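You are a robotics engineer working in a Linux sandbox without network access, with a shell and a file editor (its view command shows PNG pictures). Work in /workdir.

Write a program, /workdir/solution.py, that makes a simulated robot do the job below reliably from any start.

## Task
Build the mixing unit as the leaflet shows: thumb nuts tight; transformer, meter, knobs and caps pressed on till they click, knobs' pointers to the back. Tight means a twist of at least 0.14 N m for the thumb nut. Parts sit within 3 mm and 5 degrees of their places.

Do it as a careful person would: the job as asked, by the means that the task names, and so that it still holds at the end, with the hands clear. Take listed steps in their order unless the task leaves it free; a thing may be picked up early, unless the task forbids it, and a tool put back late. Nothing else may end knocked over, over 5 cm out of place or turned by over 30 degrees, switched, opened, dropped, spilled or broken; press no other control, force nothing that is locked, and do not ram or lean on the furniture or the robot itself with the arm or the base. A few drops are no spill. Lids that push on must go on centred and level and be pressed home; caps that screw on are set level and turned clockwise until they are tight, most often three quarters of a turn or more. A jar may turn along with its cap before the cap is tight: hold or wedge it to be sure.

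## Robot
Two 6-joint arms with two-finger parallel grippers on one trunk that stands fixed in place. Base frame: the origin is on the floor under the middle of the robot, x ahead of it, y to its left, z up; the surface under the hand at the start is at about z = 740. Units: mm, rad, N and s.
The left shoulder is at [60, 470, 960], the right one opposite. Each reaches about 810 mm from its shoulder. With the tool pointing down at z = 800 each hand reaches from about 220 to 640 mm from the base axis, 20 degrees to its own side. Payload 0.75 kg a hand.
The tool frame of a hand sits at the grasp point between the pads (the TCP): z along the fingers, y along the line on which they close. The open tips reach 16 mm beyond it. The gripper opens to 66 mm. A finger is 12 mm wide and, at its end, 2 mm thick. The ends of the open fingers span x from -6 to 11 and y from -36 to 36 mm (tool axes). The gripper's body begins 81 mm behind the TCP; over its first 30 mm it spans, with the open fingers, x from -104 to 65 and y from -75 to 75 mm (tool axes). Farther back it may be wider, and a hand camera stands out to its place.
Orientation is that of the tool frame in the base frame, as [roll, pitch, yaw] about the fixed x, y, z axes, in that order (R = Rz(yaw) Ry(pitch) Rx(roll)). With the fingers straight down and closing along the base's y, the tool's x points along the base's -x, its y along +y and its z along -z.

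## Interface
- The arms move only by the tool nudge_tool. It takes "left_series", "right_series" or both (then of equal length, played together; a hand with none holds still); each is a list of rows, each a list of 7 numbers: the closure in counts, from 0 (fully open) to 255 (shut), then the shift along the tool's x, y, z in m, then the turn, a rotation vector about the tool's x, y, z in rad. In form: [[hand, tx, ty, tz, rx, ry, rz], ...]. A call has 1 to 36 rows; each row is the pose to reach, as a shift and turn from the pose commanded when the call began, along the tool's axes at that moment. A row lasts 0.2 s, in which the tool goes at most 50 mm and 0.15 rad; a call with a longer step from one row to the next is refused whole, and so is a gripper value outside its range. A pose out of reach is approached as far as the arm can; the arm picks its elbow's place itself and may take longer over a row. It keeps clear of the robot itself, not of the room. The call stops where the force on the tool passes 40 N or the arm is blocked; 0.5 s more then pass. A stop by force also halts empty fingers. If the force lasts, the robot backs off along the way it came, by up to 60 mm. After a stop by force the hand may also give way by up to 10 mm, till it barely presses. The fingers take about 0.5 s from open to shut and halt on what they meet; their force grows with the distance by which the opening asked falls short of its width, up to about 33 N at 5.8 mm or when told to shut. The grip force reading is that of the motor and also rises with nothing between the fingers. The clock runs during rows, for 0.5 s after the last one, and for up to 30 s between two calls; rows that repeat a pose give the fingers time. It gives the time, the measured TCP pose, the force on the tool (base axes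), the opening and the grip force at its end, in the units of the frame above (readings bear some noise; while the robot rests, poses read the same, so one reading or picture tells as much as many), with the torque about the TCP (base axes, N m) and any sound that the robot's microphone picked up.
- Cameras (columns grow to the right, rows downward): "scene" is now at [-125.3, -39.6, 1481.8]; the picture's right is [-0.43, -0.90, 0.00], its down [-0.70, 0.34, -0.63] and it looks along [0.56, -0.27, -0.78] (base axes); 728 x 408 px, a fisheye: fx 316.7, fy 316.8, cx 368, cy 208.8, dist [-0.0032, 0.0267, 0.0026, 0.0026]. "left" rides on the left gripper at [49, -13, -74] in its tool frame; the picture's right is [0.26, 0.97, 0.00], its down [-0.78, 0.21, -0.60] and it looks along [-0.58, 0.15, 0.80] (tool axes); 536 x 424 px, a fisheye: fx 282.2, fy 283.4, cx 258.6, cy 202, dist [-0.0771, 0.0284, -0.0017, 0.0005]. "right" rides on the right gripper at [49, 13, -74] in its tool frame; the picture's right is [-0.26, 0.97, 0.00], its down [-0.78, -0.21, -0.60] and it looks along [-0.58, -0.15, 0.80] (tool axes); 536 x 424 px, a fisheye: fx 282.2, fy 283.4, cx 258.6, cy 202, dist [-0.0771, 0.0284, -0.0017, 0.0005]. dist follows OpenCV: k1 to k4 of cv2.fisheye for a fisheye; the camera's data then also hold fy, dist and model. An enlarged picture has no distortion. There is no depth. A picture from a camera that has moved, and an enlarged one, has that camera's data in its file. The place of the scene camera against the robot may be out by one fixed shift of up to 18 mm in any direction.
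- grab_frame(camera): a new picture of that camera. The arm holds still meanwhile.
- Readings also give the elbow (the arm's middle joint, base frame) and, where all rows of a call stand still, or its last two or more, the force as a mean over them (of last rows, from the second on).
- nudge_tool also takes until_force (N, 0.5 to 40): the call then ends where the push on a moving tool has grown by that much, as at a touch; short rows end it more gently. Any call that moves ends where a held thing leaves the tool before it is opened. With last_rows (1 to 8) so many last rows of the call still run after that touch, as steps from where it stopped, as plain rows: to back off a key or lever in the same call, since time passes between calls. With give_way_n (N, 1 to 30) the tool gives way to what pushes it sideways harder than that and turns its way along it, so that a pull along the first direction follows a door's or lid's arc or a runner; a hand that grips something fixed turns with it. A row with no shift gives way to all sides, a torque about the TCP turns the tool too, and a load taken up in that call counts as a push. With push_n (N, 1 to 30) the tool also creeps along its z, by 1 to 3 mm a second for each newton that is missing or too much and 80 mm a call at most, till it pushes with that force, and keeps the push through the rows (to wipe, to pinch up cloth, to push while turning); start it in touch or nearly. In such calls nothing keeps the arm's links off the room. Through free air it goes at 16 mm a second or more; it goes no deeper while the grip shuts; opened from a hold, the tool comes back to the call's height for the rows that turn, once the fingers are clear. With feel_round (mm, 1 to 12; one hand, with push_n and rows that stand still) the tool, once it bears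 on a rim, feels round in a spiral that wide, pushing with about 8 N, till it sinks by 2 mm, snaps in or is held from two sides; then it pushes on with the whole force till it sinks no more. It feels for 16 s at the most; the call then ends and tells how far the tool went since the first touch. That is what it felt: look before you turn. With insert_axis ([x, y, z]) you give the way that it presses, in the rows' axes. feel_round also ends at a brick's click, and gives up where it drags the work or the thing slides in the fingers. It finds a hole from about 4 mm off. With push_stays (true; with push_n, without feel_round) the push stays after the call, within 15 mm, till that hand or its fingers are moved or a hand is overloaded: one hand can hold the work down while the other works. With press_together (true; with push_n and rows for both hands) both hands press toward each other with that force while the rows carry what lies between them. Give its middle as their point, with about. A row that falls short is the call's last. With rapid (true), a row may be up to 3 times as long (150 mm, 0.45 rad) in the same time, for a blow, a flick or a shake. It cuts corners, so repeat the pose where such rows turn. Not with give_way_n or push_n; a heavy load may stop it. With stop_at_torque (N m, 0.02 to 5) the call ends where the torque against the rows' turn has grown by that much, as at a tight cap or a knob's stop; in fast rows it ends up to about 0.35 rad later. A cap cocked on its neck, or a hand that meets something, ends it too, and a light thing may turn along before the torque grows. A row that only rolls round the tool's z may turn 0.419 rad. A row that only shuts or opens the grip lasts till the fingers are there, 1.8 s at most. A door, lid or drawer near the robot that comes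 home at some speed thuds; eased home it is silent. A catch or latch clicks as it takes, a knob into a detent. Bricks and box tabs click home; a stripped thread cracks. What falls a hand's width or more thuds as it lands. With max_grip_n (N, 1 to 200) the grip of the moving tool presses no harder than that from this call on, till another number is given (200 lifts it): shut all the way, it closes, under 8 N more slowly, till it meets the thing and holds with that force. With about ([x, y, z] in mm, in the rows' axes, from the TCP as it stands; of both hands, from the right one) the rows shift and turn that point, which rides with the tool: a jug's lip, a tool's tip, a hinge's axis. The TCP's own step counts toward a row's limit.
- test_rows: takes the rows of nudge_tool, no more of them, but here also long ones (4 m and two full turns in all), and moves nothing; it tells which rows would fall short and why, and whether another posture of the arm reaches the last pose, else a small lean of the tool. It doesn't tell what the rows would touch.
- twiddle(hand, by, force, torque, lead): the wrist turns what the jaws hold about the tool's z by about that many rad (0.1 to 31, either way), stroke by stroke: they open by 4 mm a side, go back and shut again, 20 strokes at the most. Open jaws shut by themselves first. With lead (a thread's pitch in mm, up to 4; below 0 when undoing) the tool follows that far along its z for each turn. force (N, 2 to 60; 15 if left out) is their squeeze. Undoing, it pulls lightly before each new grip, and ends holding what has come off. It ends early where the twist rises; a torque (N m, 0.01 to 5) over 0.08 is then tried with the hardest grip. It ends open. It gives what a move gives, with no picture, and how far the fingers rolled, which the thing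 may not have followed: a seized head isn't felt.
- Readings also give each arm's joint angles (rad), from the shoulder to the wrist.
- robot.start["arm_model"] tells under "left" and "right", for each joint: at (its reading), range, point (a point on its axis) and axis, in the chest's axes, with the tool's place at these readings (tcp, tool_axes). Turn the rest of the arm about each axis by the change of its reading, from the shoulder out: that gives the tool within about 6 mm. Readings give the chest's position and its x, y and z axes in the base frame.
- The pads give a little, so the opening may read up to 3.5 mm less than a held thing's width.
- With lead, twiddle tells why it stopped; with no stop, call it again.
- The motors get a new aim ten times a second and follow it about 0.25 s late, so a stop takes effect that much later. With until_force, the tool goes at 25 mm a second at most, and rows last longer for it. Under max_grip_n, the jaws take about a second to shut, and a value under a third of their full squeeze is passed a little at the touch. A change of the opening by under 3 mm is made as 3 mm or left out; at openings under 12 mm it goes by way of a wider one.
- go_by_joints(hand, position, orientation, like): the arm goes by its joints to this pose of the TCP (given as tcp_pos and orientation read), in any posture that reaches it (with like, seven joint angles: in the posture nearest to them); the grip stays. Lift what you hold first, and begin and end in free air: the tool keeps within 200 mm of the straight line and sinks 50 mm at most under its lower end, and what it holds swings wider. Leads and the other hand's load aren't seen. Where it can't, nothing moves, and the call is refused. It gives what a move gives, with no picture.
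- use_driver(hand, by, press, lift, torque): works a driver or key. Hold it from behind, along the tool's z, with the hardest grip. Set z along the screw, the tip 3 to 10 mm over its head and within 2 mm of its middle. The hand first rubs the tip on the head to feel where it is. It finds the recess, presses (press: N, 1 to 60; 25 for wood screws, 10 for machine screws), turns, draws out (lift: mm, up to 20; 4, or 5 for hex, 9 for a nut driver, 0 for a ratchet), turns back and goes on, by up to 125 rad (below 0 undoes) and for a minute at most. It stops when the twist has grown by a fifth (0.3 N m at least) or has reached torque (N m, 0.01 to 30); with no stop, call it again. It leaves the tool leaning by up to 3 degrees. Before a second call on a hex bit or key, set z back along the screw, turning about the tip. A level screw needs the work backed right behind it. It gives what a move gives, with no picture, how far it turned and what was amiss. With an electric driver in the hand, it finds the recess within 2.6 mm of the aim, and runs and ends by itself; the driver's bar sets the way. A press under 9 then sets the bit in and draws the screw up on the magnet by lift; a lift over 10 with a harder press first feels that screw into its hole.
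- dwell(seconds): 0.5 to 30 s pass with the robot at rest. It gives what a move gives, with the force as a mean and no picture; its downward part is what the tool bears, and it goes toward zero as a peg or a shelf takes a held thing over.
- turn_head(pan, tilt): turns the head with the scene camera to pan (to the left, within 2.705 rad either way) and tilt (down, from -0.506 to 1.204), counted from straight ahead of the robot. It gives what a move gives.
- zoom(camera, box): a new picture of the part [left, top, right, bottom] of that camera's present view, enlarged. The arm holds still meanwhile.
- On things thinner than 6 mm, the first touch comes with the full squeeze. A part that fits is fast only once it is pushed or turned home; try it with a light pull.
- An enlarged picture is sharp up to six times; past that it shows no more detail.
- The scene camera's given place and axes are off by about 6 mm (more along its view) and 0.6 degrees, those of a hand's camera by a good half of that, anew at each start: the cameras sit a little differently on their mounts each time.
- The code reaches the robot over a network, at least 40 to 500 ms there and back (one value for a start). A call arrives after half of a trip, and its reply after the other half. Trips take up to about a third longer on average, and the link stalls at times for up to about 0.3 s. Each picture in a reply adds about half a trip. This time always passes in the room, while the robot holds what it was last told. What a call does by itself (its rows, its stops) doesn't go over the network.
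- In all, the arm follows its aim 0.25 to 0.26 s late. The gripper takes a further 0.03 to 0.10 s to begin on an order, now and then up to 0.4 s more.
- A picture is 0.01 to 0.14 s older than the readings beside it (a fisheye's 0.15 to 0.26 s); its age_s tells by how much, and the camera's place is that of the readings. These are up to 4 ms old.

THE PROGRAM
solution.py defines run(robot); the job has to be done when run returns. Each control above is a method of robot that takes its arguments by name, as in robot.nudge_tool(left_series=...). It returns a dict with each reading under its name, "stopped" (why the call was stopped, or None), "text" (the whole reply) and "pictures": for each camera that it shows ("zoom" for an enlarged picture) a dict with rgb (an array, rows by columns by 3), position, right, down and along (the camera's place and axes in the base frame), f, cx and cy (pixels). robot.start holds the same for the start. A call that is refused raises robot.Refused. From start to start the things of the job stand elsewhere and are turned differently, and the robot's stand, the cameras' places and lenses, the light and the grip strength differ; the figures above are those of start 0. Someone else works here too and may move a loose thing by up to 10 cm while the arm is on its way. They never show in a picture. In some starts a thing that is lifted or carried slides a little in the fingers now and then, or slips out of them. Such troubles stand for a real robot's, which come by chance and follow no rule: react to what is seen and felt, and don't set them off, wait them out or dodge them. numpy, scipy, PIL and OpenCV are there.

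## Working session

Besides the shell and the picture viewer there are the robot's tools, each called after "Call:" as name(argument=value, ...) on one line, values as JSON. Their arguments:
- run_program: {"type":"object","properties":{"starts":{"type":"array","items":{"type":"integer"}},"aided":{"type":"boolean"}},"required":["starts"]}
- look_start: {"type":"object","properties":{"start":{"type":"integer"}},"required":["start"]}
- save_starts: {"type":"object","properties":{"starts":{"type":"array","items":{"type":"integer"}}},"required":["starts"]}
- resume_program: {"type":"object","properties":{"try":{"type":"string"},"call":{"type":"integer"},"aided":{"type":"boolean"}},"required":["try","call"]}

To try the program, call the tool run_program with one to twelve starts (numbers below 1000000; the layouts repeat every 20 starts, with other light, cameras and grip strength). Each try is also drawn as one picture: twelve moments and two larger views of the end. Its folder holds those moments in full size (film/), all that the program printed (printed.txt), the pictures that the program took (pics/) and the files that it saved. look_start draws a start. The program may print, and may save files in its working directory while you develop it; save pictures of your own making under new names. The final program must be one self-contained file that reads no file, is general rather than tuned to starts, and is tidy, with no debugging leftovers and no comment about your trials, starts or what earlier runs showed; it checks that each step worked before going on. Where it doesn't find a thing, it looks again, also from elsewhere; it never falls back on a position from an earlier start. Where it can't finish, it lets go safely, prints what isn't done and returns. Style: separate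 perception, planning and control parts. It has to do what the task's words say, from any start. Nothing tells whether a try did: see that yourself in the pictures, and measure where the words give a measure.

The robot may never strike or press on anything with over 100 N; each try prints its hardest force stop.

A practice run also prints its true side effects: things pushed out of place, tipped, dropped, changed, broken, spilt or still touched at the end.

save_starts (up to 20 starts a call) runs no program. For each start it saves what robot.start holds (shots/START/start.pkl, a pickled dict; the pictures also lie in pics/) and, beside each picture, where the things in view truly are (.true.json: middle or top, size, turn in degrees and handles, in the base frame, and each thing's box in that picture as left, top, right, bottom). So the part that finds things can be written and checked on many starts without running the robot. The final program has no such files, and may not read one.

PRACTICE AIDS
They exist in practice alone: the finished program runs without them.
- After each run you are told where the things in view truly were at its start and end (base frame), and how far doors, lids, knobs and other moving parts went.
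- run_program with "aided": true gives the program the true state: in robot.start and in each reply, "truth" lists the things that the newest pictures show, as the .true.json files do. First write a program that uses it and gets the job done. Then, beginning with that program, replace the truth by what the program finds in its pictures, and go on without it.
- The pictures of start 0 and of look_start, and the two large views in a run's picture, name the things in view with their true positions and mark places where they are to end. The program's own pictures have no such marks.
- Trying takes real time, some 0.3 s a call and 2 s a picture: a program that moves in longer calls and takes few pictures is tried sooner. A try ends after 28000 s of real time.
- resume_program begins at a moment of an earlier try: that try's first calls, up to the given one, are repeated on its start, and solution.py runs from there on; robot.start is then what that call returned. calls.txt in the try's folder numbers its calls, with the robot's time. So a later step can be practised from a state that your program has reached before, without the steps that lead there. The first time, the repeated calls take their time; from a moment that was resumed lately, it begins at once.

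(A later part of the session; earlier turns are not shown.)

```bash
cd /workdir; cat src/p_job.py
```

```text
# =====================================================================================
# The job, step by step
# =====================================================================================

BOARD_PLACE, PANEL_PLACE = pose(p=(0, 0, BOARD_LEVEL)), pose(p=(0, 0, PANEL_LEVEL))
UPRIGHT_REACH = 578.0
TRIES = 5


class Job:
    def __init__(self, bench):
        self.bench, self.case, self.hand = bench, bench.case, bench.right
        self.troubled = False
        self.drawn = 0.0
        self.mounted = {}
        self.clicked = set()

    def steps(self):
        """What is to be done, in the leaflet's order."""
        def fitting(step, seats):
            return [(f"the {seat.name} at {seat.place[:2, 3]}", partial(step, seat)) for seat in seats]

        return ([(f"the {hand.name} hand's calibration", hand.calibrate) for hand in self.bench.hands]
                + [("the board", self.seat_board)] + fitting(self.press_on, BOARD_SEATS)
                + [("the panel", self.seat_panel)] + fitting(self.screw_on, NUT_SEATS)
                + fitting(self.press_on, KNOB_SEATS + CAP_SEATS) + [("the unit's return to its place", self.push_case_back)])

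    def attempt(self, step):
        """Tries a step a few times; gives whether it got done."""
        for _ in range(TRIES):
            try:
                if self.troubled:
                    self.bench.recover()
                    self.troubled = False
                step()
                return True
            except (Trouble, self.bench.robot.Refused) as trouble:
                print(f"Trouble: {trouble}.")
                log('TROUBLE', trouble)
                self.troubled = True
        return False

    def draw_case_near(self):
        """Pulls the case so far forward that the upright right hand reaches all of its studs."""
        for _ in range(3):
            T = self.case.T
            for needed in range(0, 200, 3):
                P = T @ pose(p=-EX * needed)
                back = (inv(self.bench.mat) @ P)[0, 3]
                studs = apply(P, np.c_[STUDS, np.zeros(4)]) - self.hand.arm.shoulder
                if back < -120 or (back < 30 and np.linalg.norm(studs[:, :2], axis=1).max() < UPRIGHT_REACH):
                    break
            log('case needs', needed)
            if needed < 7:
                return
            self.hand.shove(self.case, -needed)
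            self.drawn += gap(self.case.T, T)[0]

    def push_case_back(self):
        if self.drawn > 15:
            T = self.case.T
            self.hand.shove(self.case, self.drawn)
            self.drawn -= gap(self.case.T, T)[0]
        if self.drawn > 30:
            raise Trouble("the unit did not slide back")

    def plan_move(self, hand, fixture, grips, start, goal):
        around = self.bench.obstacles(fixture)
        return next(carries(hand.arm, start, grips, seat_goals(goal, 2 * np.pi),
                            around + [(fixture.shape, start)], around + [(fixture.shape, goal)]), None)

    def plan_board(self, start):
        return self.plan_move(self.hand, self.bench.board, board_grips("right"), start, self.case.T @ BOARD_PLACE)

    def bring_board_near(self):
        """Has the left hand set the board down where the right hand reaches it best."""
        bench, board = self.bench, self.bench.board
        options = []
        for shift in grid([0, -15, -30, -45], [-30, -45, -60, -85], [0]):
            T = shifted(board.T, bench.mat[:3, :3] @ shift)
            if distance_to(bench.things(board), footprint(board, T)) > 8:
                first, second = self.plan_move(bench.left, board, board_grips("left"), board.T, T), self.plan_board(T)
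                if first and second:
                    options.append((0.5 * first.cost + second.cost, first))
        if not options:
            raise Trouble("the board is out of reach")
        plan = min(options, key=lambda option: option[0])[1]
        log('near', plan.goal[:2, 3] - board.T[:2, 3], angle_between(plan.grip.G[:3, 2], -EZ) / DEG)
        bench.left.take(board, plan.grip)
        bench.left.put_down(plan.goal)

    def lower_into_case(self, fixture, plan, place, entry, clearance, aside):
        hand = self.hand
        log('grip', plan.cost, angle_between(plan.grip.G[:3, 2], -EZ) / DEG)
        hand.take(fixture, plan.grip)
        hand.carry_to(shifted(plan.goal, aside))
        hand.sight(self.case, hand.check_hold()[0])
        hand.enter_fixture(place, entry, clearance, aside)
        hand.let_go()
        self.bench.fixtures.remove(fixture)
        self.case.shape.add(fixture.shape, place[:3, 3])
        self.case.shape.drop_covered_edges()

    def seat_board(self):
        board = self.bench.board
        self.draw_case_near()
        if not self.plan_board(board.T):
            self.bring_board_near()
        plan = self.plan_board(board.T)
        if not plan:
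            raise Trouble("the board is out of reach")
        self.lower_into_case(board, plan, BOARD_PLACE, PEG_TOP - BOARD_LEVEL, 3.5, EZ * 18)

    def seat_panel(self):
        panel = self.bench.panel
        self.draw_case_near()
        plan = self.plan_move(self.hand, panel, panel_grips(), panel.T, self.case.T @ PANEL_PLACE)
        if not plan:
            raise Trouble("the panel is out of reach")
        self.lower_into_case(panel, plan, PANEL_PLACE, STUD_TOP - PANEL_LEVEL, 7.0, np.array([15, 90, 16]))

    def plan_fit(self, part, seat, leans):
        if part.tilt > 50 * DEG:
            return None
        goals = seat_goals(self.case.T @ seat.place, part.kind.period)
        grips = part_grips(part, leans)
        return next(carries(self.hand.arm, part.T, grips, goals, self.bench.obstacles(), self.bench.obstacles(part)), None)

    def relays(self, part, T):
        """The ways for either hand to take a part that lies at T and leave it on a free spot, the best first."""
        bench, moved = self.bench, Part(part.kind, part.colour, T)
        spots = free_spots(self.hand.arm, bench.mat, bench.things(part), moved.centre)
        around = bench.obstacles(part)
        return heapq.merge(*(carries(hand.arm, T, part_grips(moved, TURNING_LEANS), resting_goals(part.kind, spots),
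                                     around + [(part.shape, T)], around) for hand in bench.hands),
                           key=lambda plan: plan.cost)

    def plan_relay(self, part):
        """A move that leaves a part upright, or else one after which it can be set upright."""
        tried = []
        for plan in islice(self.relays(part, part.T), 300):
            if stands(plan.goal):
                return plan
            if len(tried) < 12 and all(gap(plan.goal, other.goal)[1] > 0.6 for other in tried[-4:]):
                tried.append(plan)
                if any(stands(after.goal) for after in islice(self.relays(part, plan.goal), 1)):
                    return plan
        if not tried:
            raise Trouble(f"the {part.name} is out of reach")
        return tried[np.random.randint(len(tried))]

    def make_ready(self, seat):
        """Has a part laid anew till the right hand can take it for its seat; gives the part and the plan for that."""
        for moves in range(6):
            part = self.bench.find(seat)
            plan = self.plan_fit(part, seat, UPRIGHT_LEANS[:None if moves else 3])
            if plan:
                return part, plan
            plan = self.plan_relay(part)
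            log('relay', part.name, plan.hand, round(plan.cost, 2), [round(angle_between((T @ plan.grip.G)[:3, 2], -EZ) / DEG) for T in (part.T, plan.goal)], plan.goal[:3, 3], plan.goal[2, 2])
            hand = getattr(self.bench, plan.hand)
            hand.take(part, plan.grip)
            hand.put_down(plan.goal)
        raise Trouble(f"the {seat.name} does not come to stand within reach")

    def set_on(self, seat):
        """Fetches a part for a seat that has none yet, and sets it on."""
        hand = self.hand
        if seat in self.mounted:
            self.mounted[seat].T = self.case.T @ seat.place
            return
        part, plan = self.make_ready(seat)
        log('fit', part.name, round(plan.cost, 2), round(angle_between(plan.grip.G[:3, 2], -EZ) / DEG))
        hand.take(part, plan.grip)
        clicks = hand.arm.clicks
        hand.enter_part(seat, inv(self.case.T) @ plan.goal)
        self.mounted[seat] = part
        if hand.arm.clicks > clicks:
            self.clicked.add(seat)
        hand.let_go()

    def standing(self, seat):
        """How high the part on a seat stands over its place. One that has not clicked and can't be seen there is lost."""
        bench, hand, part = self.bench, self.hand, self.mounted[seat]
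        middle = apply(self.case.T @ seat.place, part.kind.middle)
        views = (plan_view(hand.arm, hand.camera.mount, middle, bench.obstacles(), side) for side in (-EX, EY, -EY))
        here = hand.arm.tool
        for T in chain([here] * (norm(here[:3, 3] - middle) < 90), (T for T in views if T is not None)):
            if T is not here:
                hand.travel(T)
                hand.arm.open_to(50)
            offset = hand.look_at_mounted(part, seat)
            if offset is not None:
                return offset[2, 3]
        if seat in self.clicked:
            return 0.0
        bench.parts.remove(self.mounted.pop(seat))
        bench.lost_at = middle
        raise Trouble(f"the {part.name} has not stayed on its seat")

    def join(self, seat):
        part = self.mounted[seat]
        self.bench.parts.remove(part)
        self.case.shape.add(part.shape, seat.place[:3, 3])

    def press_on(self, seat):
        self.draw_case_near()
        self.set_on(seat)
        height = self.standing(seat)
        if seat not in self.clicked:
            if self.hand.press_top(self.mounted[seat], height):
                self.clicked.add(seat)
            height = self.standing(seat)
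        if height > (3.0 if seat in self.clicked else 0.6):
            self.clicked.discard(seat)
            raise Trouble(f"the {seat.name} has not gone home")
        self.join(seat)

    def screw_on(self, seat):
        self.draw_case_near()
        self.set_on(seat)
        self.standing(seat)
        self.hand.screw_down(self.mounted[seat])
        if self.standing(seat) > 2.0:
            raise Trouble("the thumb nut has seized before it is down")
        self.join(seat)

    def leave(self):
        """Puts down what the hands still hold, and takes them clear."""
        self.attempt(lambda: [hand.park() for hand in self.bench.hands])


def run(robot):
    robot = wrapped(robot)
    bench = Bench(robot)
    try:
        bench.survey()
    except Trouble as trouble:
        print(f"Nothing is done: {trouble}.")
        return
    carry_out(Job(bench), 0)


def carry_out(job, first):
    steps = job.steps()
    for k in range(first, len(steps)):
        log('STEP', k, steps[k][0])
        if not job.attempt(steps[k][1]):
            print("Not done: " + "; ".join(name for name, _ in steps[k:]) + ".")
            break
        checkpoint(f's{k}', job)
    job.leave()
    log('END', k)
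```

```bash
cd /workdir; cat src/m_bench.py src/j_parts.py
```

```text
# =====================================================================================
# The bench: the robot's hands and head, and what is known about the things on the table
# =====================================================================================


class Trouble(Exception):
    """A step did not go as planned; it may be tried again."""


class Bench:
    def __init__(self, robot):
        self.robot = robot
        self.head = Camera(robot, "scene")
        self.left, self.right = Hand(self, "left"), Hand(self, "right")
        self.hands = (self.left, self.right)
        self.mat = None
        self.case = Fixture("case", copy.deepcopy(CASE), (179.4, 259.2), CASE_RIM, 0.0)
        self.board = Fixture("board", BOARD, (150, 210), BOARD_THICKNESS, 1.0)
        self.panel = Fixture("panel", PANEL, (180, 260), PANEL_THICKNESS, 2.0)
        self.fixtures = [self.case, self.board, self.panel]
        self.parts = []
        self.doubts = []
        self.lost_at = None

    def things(self, *without):
        """The shapes and poses of all that lies on the table."""
        return [(thing.shape, thing.T) for thing in self.fixtures + self.parts
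                if thing not in without and not self.is_held(thing)]

    def is_held(self, thing):
        return any(thing is hand.held for hand in self.hands)

    def obstacles(self, *without):
        return [(ROOM, self.mat), (STAND, np.eye(4))] + self.things(*without)

    def survey(self):
        for hand in (self.right, self.left):
            hand.draw_back()
        self.note_parts(self.map_table())
        self.lost_at = apply(self.mat, (-110, -420, 0))

    def head_pictures(self, wide):
        pictures = [self.head.enlarged(wide, apply(self.mat, (-20, y, 0)), 400) for y in (-350, -100, 150, 400)]
        for picture in pictures:
            picture.blockers = arm_blockers(self.left.arm) + arm_blockers(self.right.arm)
        return pictures

    def map_table(self):
        """Finds the mat and the three large things on it, and levels the head's camera by them."""
        for head in (None, (-0.3, 0.9), (-0.6, 0.8), (0.1, 0.8)):
            if head:
                self.robot.turn_head(pan=head[0], tilt=head[1])
            wide = self.head.wide()
            self.mat = laid_flat(find_mat(wide, [wide], LOOSE).T)
            tiles = self.head_pictures(wide)
            for sigma in (LOOSE, [5, 5, 2, 0.005, 0.005, 0.03]):
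                fits = {fixture: find_fixture(fixture, wide, tiles, self.mat, sigma) for fixture in self.fixtures}
                fits = {fixture: fit for fixture, fit in fits.items() if fit and fit.score > 0.64}
                log('map', [round(fit.score, 2) for fit in fits.values()])
                if fits:
                    change = levelling([(f.size, fit.T) for f, fit in fits.items()], wide.camera[:3, 3])
                    self.head.correct(change, [wide, *tiles])
            mat = find_mat(wide, tiles, FLAT)
            log('mat', mat.score)
            if len(fits) == len(self.fixtures) and mat.score > 0.5:
                self.mat = mat.T
                for fixture, fit in fits.items():
                    T = laid_flat(change @ fit.T)
                    fixture.T = fit_edges(fixture.shape, T, nearest_first(tiles, T[:3, 3]), FLAT, (4, 3)).T
                return tiles
        raise Trouble("the mat, the case, the board or the panel is not to be seen")

    def note_parts(self, pictures):
        """Adds the small parts in these pictures that are not yet known, and the spots that it can't make out."""
        fixtures = self.things(*self.parts)
        for picture in pictures:
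            picture.blockers += [(shape, T, 1.0) for shape, T in fixtures]
        for picture in pictures:
            for point in spots_in(picture, self.mat):
                if (nearest_first(pictures, point)[0] is picture and distance_to(fixtures, point[None] - EZ * 6) > 6
                        and distance_to(self.things(), point[None]) > 4):
                    part = recognise(picture, point, self.mat)
                    if part and part.score > 0.65 and distance_to(self.things(), part.centre[None]) > 4:
                        self.parts.append(part)
                    else:
                        self.doubts.append(point)
        log('parts', [(p.name, p.centre.round().tolist(), round(p.tilt / DEG)) for p in self.parts], 'doubts', len(self.doubts))

    def view_for(self, point, *how):
        """The hand that is best placed to look at a point, and its pose for that."""
        for hand in sorted(self.hands, key=lambda hand: norm(point - hand.arm.shoulder) + 120 * hand.parked):
            T = plan_view(hand.arm, hand.camera.mount, point, self.obstacles(), *how)
            if T is not None:
                return hand, T
        return None, None

    def view(self, point, expected, side=None):
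        """The part near a point as it looks from close by, or None."""
        hand, T = self.view_for(point, side, 138.0, (32 if side is None else 45) * DEG)
        if not hand:
            return None
        hand.travel(T)
        if hand.arm.opening < 45:
            hand.arm.open_to(50)
        picture = hand.close_up(point, 85)
        part = None
        for aside in (0 * EX, None, 14 * EX, -14 * EX, 14 * EY, -14 * EY):
            seed = point + aside if aside is not None else part.centre if part else None
            other = recognise(picture, seed, self.mat, expected) if seed is not None else None
            part = max(filter(None, (part, other)), key=lambda p: p.merit, default=None)
            if part and part.is_sure and (aside is None or (part.score > 0.8 and norm(part.centre - seed) < 6)):
                break
        log('    view', hand.name, part and (part.name, round(part.score, 2), round(part.merit), part.centre.round(1), round(part.tilt / DEG), round(part.end_margin), round(part.spin_margin)))
        snap(picture, [(part.shape, part.T)] if part else [], 'view')
        return part if part and part.is_sure else None

    def inspect(self, point, expected=None):
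        """Puts what a close look shows at a place instead of what was known of it."""
        part = self.view(point, expected)
        for side in (1, -1):
            if part and abs(part.T[2, 2]) < 0.6 and part.end_margin < 15:
                other = self.view(part.centre, part.kind, side * part.T[:3, 2] * np.sign(part.T[0, 2]))
                part = other if other and other.end_margin > part.end_margin else part
        places = [point, part.centre] if part else [point]
        self.parts = [p for p in self.parts if all(norm((p.centre - place)[:2]) > 11 for place in places)]
        self.doubts = [d for d in self.doubts if all(norm((d - place)[:2]) > 14 for place in places)]
        if part:
            part.inspected = True
            self.parts.append(part)
        return part

    def scan(self, point):
        hand, T = self.view_for(point, None, 240.0, 20 * DEG, (36, 0, 16))
        if hand:
            hand.travel(T)
            self.note_parts([hand.close_up(point, 240)])

    def look_from_head(self):
        """Finds the large things anew, and any parts that are not yet known."""
        for hand in self.hands:
            if not isinstance(hand.held, Fixture):
                hand.park()
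        wide = self.head.wide()
        tiles = self.head_pictures(wide)
        for fixture in self.fixtures:
            if not self.is_held(fixture):
                fit = refind_fixture(fixture, wide, tiles, self.mat)
                log('   refound', fixture.name, round(fit.score, 2), difference(fit.T, fixture.T) * SC)
                fixture.T = laid_flat(fit.T) if fit.score > 0.6 else fixture.T
        self.note_parts(tiles)

    def recover(self):
        """After a trouble: the hands back off, the table is looked over, and what they hold is put down."""
        for hand in self.hands:
            hand.back_off()
        self.look_from_head()
        for hand in self.hands:
            if hand.held:
                hand.put_aside()

    def looks(self):
        """Ever more thorough looks for parts, with a pause after each."""
        places = apply(self.mat, grid([-115, 55], np.arange(-420, 440, 170), [0]))
        places = sorted(places, key=lambda place: norm(place - self.lost_at))
        self.doubts = []
        for place in [self.lost_at, *places[:3], None, *places[3:]]:
            yield self.look_from_head() if place is None else self.scan(place)
            self.doubts.sort(key=lambda doubt: norm(doubt - self.lost_at))
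            while self.doubts:
                yield self.inspect(self.doubts.pop(0))
        for part in list(self.parts):
            yield self.inspect(part.centre)

    def lacks(self, seats):
        return any(sum(map(seat.takes, self.parts)) < sum(other.name == seat.name for other in seats) for seat in seats)

    def search(self, seats):
        """Looks about till there is a part for each of the seats."""
        if self.lacks(seats):
            any(not self.lacks(seats) for _ in self.looks())

    def find(self, seat):
        """A part for a seat, freshly seen from close by."""
        for _ in range(4):
            self.search([seat])
            part = min(filter(seat.takes, self.parts), key=lambda p: norm(p.centre - self.right.arm.shoulder), default=None)
            if part is None:
                break
            self.lost_at = part.centre
            part = part if part.inspected else self.inspect(part.centre, part.kind)
            if part and seat.takes(part):
                return part
        raise Trouble(f"no {seat.name} is to be seen")
# =====================================================================================
# Perception: finding the small parts, and telling what they are and how they lie
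# =====================================================================================

HUES = {"red": (-70, 11), "orange": (11, 37), "yellow": (37, 80), "green": (80, 180), "blue": (180, 290)}


class Part:
    """A small part as last seen. Its margins tell how sure it is which end is its top, and where it points."""

    inspected = False

    def __init__(self, kind, colour, T, score=0.0, merit=0.0):
        self.kind, self.colour, self.T, self.score, self.merit = kind, colour, T, score, merit
        self.shape = kind.shape
        self.end_margin = self.spin_margin = 0.0

    @property
    def centre(self):
        return apply(self.T, self.kind.middle)

    @property
    def tilt(self):
        return angle_between(self.T[:3, 2], EZ)

    @property
    def is_sure(self):
        return self.score > 0.68 and self.merit > 45

    @property
    def name(self):
        return f"{self.colour} {self.kind.name}" if self.kind in (KNOB, CAP) else self.kind.name


def beyond_mat(mat, points):
    """How far points lie outside the mat's edges, along its length and its width."""
    return np.abs(apply(inv(mat), points)[..., :2]) - np.array(MAT_SIZE) / 2


def ground_level(mat, points, margin=0.0):
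    return np.where(beyond_mat(mat, points).max(-1) < margin, MAT_TOP, TABLE_TOP)


def settled(kind, T, eye, mat):
    """The pose, slid along the line of sight, at which a part rests on the mat or the table."""
    ray = unit(eye - apply(T, kind.middle))
    for _ in range(2):
        skin = apply(T, kind.skin)
        T = shifted(T, ray * (ground_level(mat, skin, -2.0) - skin[:, 2]).max() / ray[2])
    return T


def resting_turns(kind, mat, point):
    """The turns in which a part may rest at a point: level, or slanting from an edge of the mat nearby."""
    level = [rz(yaw) @ R for R in kind.resting_turns()
             for yaw in np.arange(0, np.pi, 12 * DEG)[:1 if kind.is_round and abs(R[2, 2]) > 0.5 else None]]
    turns = list(level)
    side = np.sign(apply(inv(mat), point))
    for axis, beyond in enumerate(beyond_mat(mat, point)):
        if -6 < beyond < 22:
            edge = np.cross(EZ, side[axis] * mat[:3, axis])
            turns += [rot(edge * slant * DEG) @ R for slant in (18, 38) for R in level]
    return turns


def colour_at(picture, kind, T):
    """The name of the colour that a part shows on its upper side."""
    top = np.r_[apply(T, kind.middle)[:2], apply(T, kind.skin)[:, 2].max() - 1]
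    spots = top + grid(*[np.linspace(-5, 5, 7)] * 2, [0])
    rgb = np.median(picture.sample(picture.project(spots)), 0)
    hue = cv2.cvtColor(rgb[None, None], cv2.COLOR_RGB2HSV)[0, 0, 0]
    name = next(name for name, (low, high) in HUES.items() if (hue - low) % 360 < high - low)
    richness = np.ptp(rgb) / (rgb.max() + 1)
    if richness < 0.28:
        return "black" if rgb.max() < 190 else "yellow"
    return "black" if richness < 0.52 and rgb.max() < 150 and name in ("red", "orange") else name


def mark_evidence(shape, poses, picture):
    """For each pose, how many of the shape's marks show, less those that should show and do not."""
    light, dark, facing = (np.array([shape.marks[:, i] @ T[:3, :3].T + T[:3, 3] * (i < 2) for T in poses])
                           for i in range(3))
    squareness = np.clip(5 * (unit(picture.camera[:3, 3] - light) * facing).sum(2) - 0.7, 0, 1)
    squareness *= picture.sees(light.reshape(-1, 3)).reshape(squareness.shape)
    light, dark = (picture.sample(picture.project(spots)).min(2) for spots in (light, dark))
    contrast = (light - dark) / (light + dark + 20)
    return 3 * (squareness * (np.clip(contrast / 0.1 - 1, -1, 1) + 0.2 * contrast)).sum(1)


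def evidence(shape, T, picture):
    """The length in mm of the shape's edges that a picture shows, less a share of those that it lacks."""
    outline = Outline(shape, T, picture)
    if not len(outline.index):
        return 0.0
    outline.find_edges(3)
    found = outline.misfit(T, 3.0)[1]
    worth = (1 - CHANCE) * found * np.maximum(outline.weights, 1) - CHANCE * (1 - found) * outline.weights
    return worth @ outline.lengths + mark_evidence(shape, [T], picture)[0]


def both_ends(kind, T, picture):
    """For either end as the top: the spin that suits the marks best, and by what margin."""
    ends = []
    for turns in kind.turns:
        merits = mark_evidence(kind.shape, T @ turns, picture)
        best = turns[merits.argmax()]
        others = turns[:, :3, 0] @ best[:3, 0] < 0.85
        ends.append((T @ best, merits.max() - merits[others].max(initial=-99)))
    return ends


def rough_poses(kind, view, point, mat, reach):
    """The poses near a point at which the plain body of a part lies best on edges."""
    steps = np.linspace(-reach, reach, 23) * view.scale
    shifts = grid(steps, steps)
    found = []
    for R in resting_turns(kind, mat, point):
        T = settled(kind, pose(R, point - R @ kind.middle), view.camera[:3, 3], mat)
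        outline = Outline(kind.plain, T, view)
        if len(outline.index) > 10:
            scores = outline.shift_scores(shifts)
            aside = turn_onto(view.rays(view.centre), view.rays(view.centre + shifts[scores.argmax()]))
            found.append((scores.max(), turned(T, aside, view.camera[:3, 3])))
    return [T for _, T in sorted(found, key=lambda item: -item[0])[:12] if colour_at(view, kind, T) in kind.colours]


def refined(kind, T, view, mat, shape):
    T = settled(kind, T, view.camera[:3, 3], mat)
    lean = 0.004 if abs(T[2, 2]) > 0.9995 else 0.1
    return fit_edges(shape, T, [view], [3, 3, 0.7, lean, lean, 0.2], (6, 4, 3), apply(T, kind.middle))


def as_part(kind, T, view, mat):
    """The part whose plain body lies at T, the right way round."""
    parts = []
    for start, spin_margin in both_ends(kind, T, view):
        fit = refined(kind, start, view, mat, kind.shape)
        parts.append(Part(kind, colour_at(view, kind, fit.T), fit.T, fit.score, evidence(kind.shape, fit.T, view)))
        parts[-1].spin_margin = spin_margin
        parts[-1].merit -= 12 * (fit.T[2, 2] < -0.6)
    other, part = sorted(parts, key=lambda part: part.merit)
    part.end_margin = part.merit - other.merit
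    return part


def recognise(picture, point, mat, expected=None):
    """The part that lies near a point, or None. In doubt it is of the expected kind."""
    view = Cutout(picture, point, 92, 3.0)
    bodies = []
    for kind in KINDS:
        for T in distinct(rough_poses(kind, view, point, mat, 0.5 * kind.size.max() - 1), 4, 4, 0.45):
            T = refined(kind, T, view, mat, kind.plain).T
            bodies.append((evidence(kind.plain, T, view) + 12 * (kind is expected), kind, T))
    bodies.sort(key=lambda body: -body[0])
    parts = [as_part(kind, T, view, mat) for kind in KINDS
             for T in distinct([T for merit, k, T in bodies if k is kind and merit > bodies[0][0] - 25], 2, 2, 0.2)]
    return max((part for part in parts if part.colour in part.kind.colours),
               key=lambda part: part.merit + 12 * (part.kind is expected), default=None)


def nearest_turn(kind, T, like):
    """Of the poses in which a part looks as it does at T, the one that is turned most like another."""
    if not kind.period:
        return pose(turn_onto(like[:3, 2], T[:3, 2]) @ like[:3, :3], T[:3, 3])
    return min((T @ pose(rz(spin)) for spin in np.arange(0, 6.28, kind.period)), key=lambda P: gap(P, like)[1])


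def track(kind, T, picture, sigma, reach):
    """The fit of a part that is within reach mm of a pose, with the same end up."""
    middle = apply(T, kind.middle)
    view = Cutout(picture, middle, 2 * reach + 1.6 * kind.size.max(), 4.5)
    rolls = (0.0,) if kind.is_round else (0.0, 0.2, -0.2)
    found = locate(kind.plain, T, [view], sigma, reach * view.scale, rolls, middle).T
    if kind.period == 2 * np.pi:
        turns = found @ kind.turns[0]
        merits = mark_evidence(kind.shape, turns, view)
        found = turns[merits.argmax()] if merits.max() > max(merits[0] + 3, 8) else found
    prior = pose(found[:3, :3], middle - found[:3, :3] @ kind.middle)
    return fit_edges(kind.shape, found, [view], sigma, (6, 4, 3), middle, prior)


def spots_in(picture, mat, cell=2.0):
    """Places on the table at which something stands out from both the row and the column that it lies in."""
    xs, ys = np.arange(-270, 230, cell), np.arange(-540, 600, cell)
    plan = apply(mat, grid(xs, ys, [6])).reshape(len(ys), len(xs), 3)
    pixels = picture.project(plan)
    view = picture.sample(pixels, picture.even)
    oddness = np.minimum(*(np.linalg.norm(view - np.median([np.roll(view, 5 * k, axis) for k in range(-5, 6)], 0), axis=2)
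                           for axis in (0, 1)))
    oddness = cv2.GaussianBlur(np.clip(oddness - 12, 0, 50) * picture.inside(pixels), (0, 0), 6 / cell)
    peaks = (oddness == cv2.dilate(oddness, np.ones((9, 9)))) & (oddness > 7)
    points = plan[peaks][np.argsort(-oddness[peaks])]
    local = apply(inv(mat), points)[:, :2]
    return points[((local > TABLE_AREA[0]) & (local < TABLE_AREA[1])).all(1) & picture.sees(points + EZ * 6)]


def fit_seat(shape, T, picture, point):
    """The fit of the edges round a seat, which has a little play in the unit at T."""
    fits = [fit_edges(shape, shifted(T, start), [picture], [0.7, 0.7, 0.15, 1e-4, 1e-4, 1e-4], (5, 4, 3), point, T)
            for start in grid([-0.9, 0, 0.9], [-0.9, 0, 0.9], [0])]
    return max(fits, key=lambda fit: fit.score - 0.03 * gap(fit.T, T)[0] ** 2)
```

```bash
cd /workdir; cat src/l_grips.py src/h_control.py
```

```text
# =====================================================================================
# Planning: how to hold a thing, where to put it down, and from where to look at it
# =====================================================================================

HOVER, FINGER_GAP = 38.0, 9.0
UPRIGHT_LEANS = np.array([0, 12, -12, 24, -24, 34]) * DEG
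TURNING_LEANS = np.outer([1, -1], [0, 12, 24, 34, 42, 49, 56, 64, 75, 90, 110, 130, 150, 180]).ravel()[1:-1] * DEG
Plan = namedtuple("Plan", "cost hand grip goal")


class Grip:
    """The pose G of the tool in the frame of the thing that it holds, the pose in which it comes to it, and the width."""

    def __init__(self, point, yaw, lean, width, cost=0.0, depth=0.0):
        R = tool_axes(yaw, lean, yaw)
        self.G = self.coming = pose(R, point + R[:, 2] * depth - R @ PAD)
        self.yaw, self.width, self.cost = yaw, width, cost
        self.opening = None

    def variants(self, up):
        """The grip itself and, where its fingers would close aslant, one that comes more level and rights the thing."""
        yield self
        line = self.G[:3, 1]
        if 4 * DEG < abs(np.arcsin(line @ up)) < 30 * DEG:
            other = copy.copy(self)
            turn = unit(np.cross(up, line)) * np.clip(np.arcsin(line @ up), -13 * DEG, 13 * DEG)
            other.coming, other.cost = turned(self.G, rot(turn), apply(self.G, PAD)), self.cost + 0.4
            yield other


def board_grips(name):
    """Grips on flat bodies nearly level with the board's middle, across which it can't swing."""
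    point, width = ((*MASTER_AT, 5.5), 15.7) if name == "right" else ((-14, CHANNELS["red"], 6.5), 11.7)
    for lean in np.arange(-32, 37, 4) * DEG:
        for yaw in (0, np.pi):
            yield Grip(point + EZ * 4 * abs(lean), yaw, lean, width)


def panel_grips():
    """Grips on the right handle's front leg, rolled so that the leg leans flat against the finger that bears it."""
    for lean in np.array([0, 10, -10, 20]) * DEG:
        grip = Grip(np.array([-32, -117, 8]), 0.0, lean, 8.0)
        grip.G = grip.coming = turned(grip.G, rx(TAPER), apply(grip.G, PAD))
        yield grip


def part_grips(part, leans):
    """Grips on the sides of a part, leaning about the line on which the fingers close."""
    kind = part.kind
    spins = heading(part.T[2, :3]) + np.arange(0, 360, 20) * DEG if kind.is_round else np.arange(4) * np.pi / 2
    deepest = min(4.0, kind.middle[2] - 5)
    for spin in spins:
        crosswise = kind.period > 0 and abs(np.cos(spin)) < 0.45
        width = kind.size[0 if crosswise else 1]
        for lean in leans:
            for less in (0, 2.2, 4.4):
                cost = 0.06 * less ** 2 + 0.25 * crosswise
                yield from Grip(kind.middle, spin, lean, width, cost, deepest - less).variants(part.T[2, :3])


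def as_held(grip, T):
    """Where a thing that lay at T in the tool's frame lies once the fingers have squared it and drawn it between them."""
    point = apply(grip.G, PAD)
    T = turned(T, turn_onto(T[:3, :3] @ grip.G[:3, 1], EY), apply(T, point))
    return shifted(T, -EY * apply(T, point)[1])


def way_up(T):
    """The direction nearest to straight up in which the open fingers leave what is between them."""
    return unit(EZ - T[2, 1] * T[:3, 1])


def awkwardness(arm, poses):
    """A cost for each pose of the tool: it grows with the lean, the stretch of the arm and the turn of the wrist."""
    wrists = poses[:, :3, 3] - poses[:, :3, 2] * HAND + EZ * HOVER - arm.shoulder
    stretch = np.linalg.norm(wrists, axis=1)
    lean = np.arccos(np.clip(-poses[:, 2, 2], -1, 1))
    turn = wrap(np.arctan2(-poses[:, 0, 1], poses[:, 1, 1]) - np.arctan2(wrists[:, 1], wrists[:, 0]))
    cost = 0.2 * lean + (lean / 0.8) ** 2 + 0.03 * turn ** 2 + (np.maximum(stretch - 550, 0) / 60) ** 2
    return np.where((stretch < WRIST_REACH) & (lean < 1.0), cost, np.inf)


def can_reach_in(arm, T, opening, obstacles):
    """Whether the open hand can come down to a pose."""
    poses = [shifted(T, way_up(T) * height) for height in (0, 12, HOVER)]
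    return (all(joint_room(arm, P) > 0 for P in poses)
            and all(finger_room(P, opening, obstacles, 3) > 2.2 and arm_room(arm, P, obstacles, 13) > 12 for P in poses))


def clear_above(T, opening, obstacles):
    """The pose over a grip at which the fingers are well clear of everything."""
    poses = [shifted(T, way_up(T) * height) for height in np.arange(HOVER, 90, 8)]
    return next((P for P in poses if finger_room(P, opening, obstacles) > 13), poses[-1])


def carries(arm, start, grips, goals, around_start, around_goal):
    """The grips and goals with which the arm can take a thing from its start and leave it, the best first.

    goals gives, for a grip, the poses at which the thing may be left and their costs.
    """
    options = []
    for grip in grips:
        taking = grip.cost + awkwardness(arm, (start @ grip.coming)[None])[0]
        if np.isfinite(taking):
            poses, costs = goals(grip)
            costs = costs + taking + awkwardness(arm, poses @ grip.G)
            options += [(costs[i], grip, poses[i]) for i in np.argsort(costs)[:60] if np.isfinite(costs[i])]
    for cost, grip, goal in sorted(options, key=lambda option: option[0]):
        if grip.opening is None:
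            grip.opening = next((grip.width + spare for spare in (13, 8)
                                 if can_reach_in(arm, start @ grip.coming, grip.width + spare, around_start)), 0)
        if grip.opening and can_reach_in(arm, goal @ grip.G, grip.width + FINGER_GAP, around_goal):
            yield Plan(cost, arm.name, grip, goal)


def seat_goals(seat, period):
    """A seat in each of the turns that are as good."""
    poses = np.array([seat @ pose(rz(spin)) for spin in np.arange(0, 6.28, period or 20 * DEG)])
    return lambda grip: (poses, np.zeros(len(poses)))


def footprint(fixture, T):
    """Points that cover the underside of the case, the board or the panel."""
    a, b = np.array(fixture.size) / 2
    return apply(T, grid(np.linspace(-a, a, 19), np.linspace(-b, b, 27), [5]))


def free_spots(arm, mat, things, near):
    """Clear places on the mat in easy reach of an arm, with a cost that grows as they are cramped or far from a point."""
    points = apply(mat, grid(np.arange(-145, 150, 10), np.arange(-410, 420, 10), [0]))
    reach = np.linalg.norm((points - arm.shoulder)[:, :2], axis=1)
    points = points[(reach > 280) & (reach < 572)]
    room = np.min([shape.distance(apply(inv(T), points + EZ * 6)) for shape, T in things], 0)
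    costs = np.maximum(55 - room, 0) / 40 + np.linalg.norm(points - near, axis=1) / 250
    spots = []
    for i in np.argsort(costs):
        if len(spots) < 7 and room[i] > 26 and all(norm(points[i] - other) > 35 for other, _ in spots):
            spots.append((points[i], costs[i]))
    return spots


def stands(T):
    return T[2, 2] > 0.9


def resting_goals(kind, spots):
    """A part on free spots: upright, so near to it that it tips up, or else lying."""
    def goals(grip):
        poses, costs = [], []
        for tilt, cost in ((0, 0), (14, 0.2), (-14, 0.2), (90, 4), (-90, 4)):
            R = rz(grip.yaw) @ ry(tilt * DEG) @ rz(-grip.yaw)
            T = pose(R, -R @ kind.middle * (1, 1, 0) - EZ * (kind.skin @ R.T)[:, 2].min())
            for spot, cramp in spots:
                poses.append(pose(p=spot) @ YAWS @ T)
                costs.append(np.full(len(YAWS), cost + cramp))
        return np.concatenate(poses), np.concatenate(costs)
    return goals


YAWS = np.array([pose(rz(yaw)) for yaw in np.arange(0, 360, 24) * DEG])


def plan_view(arm, mount, point, obstacles, side=None, distance=138.0, slant=32 * DEG, through=(14, 0, 16)):
    """A free pose from which the hand's camera sees a point at about this slant, from a given side or from any."""
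    poses = np.array([view_pose(mount, point, distance, tool_axes(yaw, lean * DEG, yaw + aside * DEG), through)
                      for yaw in np.arange(0, 360, 20) * DEG for lean in (0, 12, 24, 36) for aside in (0, 60, -60, 180)])
    to_eye = unit(poses[:, :3, :3] @ mount[:3, 3] + poses[:, :3, 3] - point)
    if side is None:
        off = np.arccos(to_eye[:, 2]) - slant
    else:
        off = np.arccos(np.clip(to_eye @ (unit(side * (1, 1, 0)) * np.sin(slant) + EZ * np.cos(slant)), -1, 1))
    costs = 0.5 * awkwardness(arm, poses) + 6 * off ** 2
    return next((poses[i] for i in np.argsort(costs)
                 if np.isfinite(costs[i]) and is_free(arm, poses[i], 50, obstacles, 15)), None)


# =====================================================================================
# Control: moving one soft arm to true poses
# =====================================================================================

STIFFNESS = np.array([90.0, 330.0, 300.0, 25.0, 130.0, 10.0])
SCATTER = np.array([0.9, 1.5, 3.0, 1.5, 2.5, 1.7]) * 1e-3
NO_LOAD = (np.zeros(3), np.zeros(3))
ROW_SHIFT, ROW_TURN, MOST_ROWS = 48.0, 0.14, 36
FULL_GRIP = 200.0


class Arm:
    """One arm with its hand. Its joints stop short of their aims, so each move allows for that lag."""

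    def __init__(self, robot, name):
        self.robot, self.name = robot, name
        self.linkage = Linkage(name)
        self.calibration = Calibration(self.linkage)
        self.reply = robot.start
        self.read = self.aim = self._read_pose()
        self.closure = 0
        self.trim = np.zeros((2, 6))
        self.load = NO_LOAD
        self.clicks = 0

    def reading(self, key):
        return self.reply[f"{self.name}_{key}"]

    def _read_pose(self):
        return pose(Rotation.from_euler("xyz", self.reading("orientation")).as_matrix(), self.reading("tcp_pos"))

    def _take(self, reply, aim):
        """Notes a reply; gives whether the call ran freely to its end."""
        self.reply = reply
        self.read = self._read_pose()
        self.aim = self.read if reply["stopped"] or aim is None else aim
        self.clicks += any(sound in reply["text"].lower() for sound in ("click", "snap"))
        return not reply["stopped"] and "leant on" not in reply["text"]

    @property
    def joints(self):
        return self.linkage.inverse(self.read)

    @property
    def tool(self):
        return self.calibration.true_pose(self.joints)

    @property
    def shoulder(self):
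        return self.linkage.shoulder + self.calibration.errors[:3]

    @property
    def opening(self):
        return self.reading("opening")

    def jacobian(self, q, point):
        origins, axes, read = self.linkage.frames(q)
        return twists(origins, axes, apply(read, point))

    def give(self, q, point, force):
        """How far each joint yields to a force in N on a point of the tool."""
        return force @ self.jacobian(q, point)[:3] / 1000 / STIFFNESS

    def lag(self, q, way):
        """Where each joint comes to rest against its aim when it moves this way (1, -1, or 0 for not at all)."""
        reach = norm(self.linkage.wrist_offset(self.linkage.forward(q))[:2])
        sag = np.array([0, 4.5 + 0.0335 * reach, 5, 0, 1, 0]) * 1e-3 + self.give(q, *self.load)
        friction = np.array([2.3, 4.5 + 0.018 * reach, 6, 2.8, 4, 2.5]) * 1e-3
        return sag - way * friction + ((1 + way) * self.trim[0] + (1 - way) * self.trim[1]) / 2

    def send(self, aims, **options):
        """Runs rows to these commanded poses, with more rows where a step is too long."""
        path = [self.aim]
        for T in aims:
            shift, turn = gap(T, path[-1])
            n = int(max(shift / ROW_SHIFT, turn / ROW_TURN) / (3 if options.get("rapid") else 1)) + 1
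            path += [blend(path[-1], T, k / n) for k in range(1, n + 1)]
        for first in range(1, len(path), MOST_ROWS):
            chunk = path[first:first + MOST_ROWS]
            rows = [[int(self.closure), *(D[:3, 3] / 1000).tolist(), *rotvec(D).tolist()]
                    for D in inv(self.aim) @ np.array(chunk)]
            if not self._take(self.robot.nudge_tool(**{f"{self.name}_series": rows}, **options), chunk[-1]):
                return False
        return True

    def swing(self, q):
        """Goes through free air by the joints."""
        way = np.tanh((q - self.joints) / 0.05)
        aim = self.linkage.forward(q - self.lag(q, way))
        return self._take(self.robot.go_by_joints(
            hand=self.name, position=aim[:3, 3].tolist(),
            orientation=Rotation.from_matrix(aim[:3, :3]).as_euler("xyz").tolist(),
            like=np.insert(q, 2, 0.0).tolist()), aim)

    def follow(self, path, free=True, **options):
        """Leads the joints along a path. At its end the aims go to the middle of the friction, where nothing creeps."""
        stops = np.array([self.joints, *path])
        ways = np.sign(np.diff(stops, axis=0)) * (np.ptp(stops, axis=0) > 3e-4)
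        aims = [q - self.lag(q, way) for q, way in zip([*stops, stops[-1]], [ways[0], *ways, 0])]
        done = self.send([self.linkage.forward(q) for q in aims], **options)
        if done and free:
            miss = np.clip(self.joints - stops[-1], -0.01, 0.01)
            self.trim += 0.3 * miss * np.array([ways[-1] > 0, ways[-1] < 0])
        return done

    def glide(self, T, stride=12.0, **how):
        """Goes straight to a true pose, and slows down towards it."""
        start = self.tool
        shift, turn = gap(T, start)
        shares = 1 - np.linspace(1, 0, int(max(shift, 200 * turn) / stride) + 3)[1:] ** 2
        return self.follow([self.calibration.joints_for(blend(start, T, share)) for share in shares], **how)

    def settle(self, T, point=PAD, lever=25.0, within=0.0, tries=5):
        """Sets a point of the tool right for a dip, with the few joints that do it best.

        A turn counts as much as it moves something lever mm from the point.
        """
        for _ in range(tries):
            q = self.joints
            J = self.jacobian(q, point)
            weights = np.diag([1, 1, 0.35, lever / 2, lever / 2, lever])
            weights[:2, 2] = -J[:2, 1] / J[2, 1]
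            wanted = weights @ difference(T @ pose(p=point), self.tool @ pose(p=point))
            choices = []
            for used in grid(*[(0, 1)] * 6):
                A = weights @ J * used
                step = np.linalg.solve(A.T @ A + 100 * np.eye(6), A.T @ wanted)
                choices.append((norm(A @ step - wanted) ** 2 + norm(A * SCATTER) ** 2 + 100 * step @ step, step))
            step = min(choices, key=lambda choice: choice[0])[1]
            log('      settle', wanted, step * 1e3)
            if norm(wanted) < within or not step.any():
                break
            self.follow([q + 0.7 * step, q + step])

    def dipped(self, q, depth):
        """The joints after the shoulder alone has lowered the tool; no other move is as true to its line."""
        return q - np.eye(6)[1] * depth / self.jacobian(q, PAD)[2, 1]

    def before_dip(self, T, depth):
        return self.calibration.true_pose(self.dipped(self.calibration.joints_for(T), -depth))

    def dip(self, depth):
        q = self.joints
        return self.follow([self.dipped(q, d) for d in np.linspace(0, depth, int(abs(depth) / 2.5) + 2)[1:]], free=False)

    def sink(self, depth):
        """Goes straight down from where it is, as far as it can."""
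        return self.glide(shifted(self.tool, -depth * EZ), 4.0, free=False)

    def press(self, T, force):
        """Goes down to a true pose just below, bears on with about so many N, and eases off."""
        q = self.calibration.joints_for(T)
        give = self.give(q, PAD, -force * EZ)
        way = np.tanh((q - self.calibration.joints_for(shifted(T, EZ * 5))) / 0.002)
        aims = [q - self.lag(q, way) + share * give for share in (0, 0.25, 0.5, 0.75, 1, 1, 1, 0.5)]
        return self.send([self.linkage.forward(aim) for aim in [*aims, q - self.lag(q, 0)]])

    def spin(self, T, centre, angle, shift=np.zeros(3), **options):
        """Turns the hand from a true pose, clockwise about the upright through a point, and shifts it on the way."""
        shares = np.linspace(0, 1, int(abs(angle) / 0.38) + 2)[1:]
        path = [self.calibration.joints_for(shifted(turned(T, rz(-angle * s), centre), shift * s)) for s in shares]
        return self.follow(path, free=False, rapid=True, **options)

    def twist(self, angle):
        """Winds the wrist's aim on clockwise; gives the torque against that in N m."""
        self.send([self.aim @ pose(rz(angle))] * 4)
        return self.reading("torque")[2]

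    def open_to(self, opening, force=FULL_GRIP):
        self.closure = int(np.clip(round(255 * (1 - opening / FULL_OPENING)), 0, 255))
        self.send([self.aim] * 3, max_grip_n=force)

    def shut(self, force=FULL_GRIP):
        self.open_to(0.0, force)
        return self.opening
```

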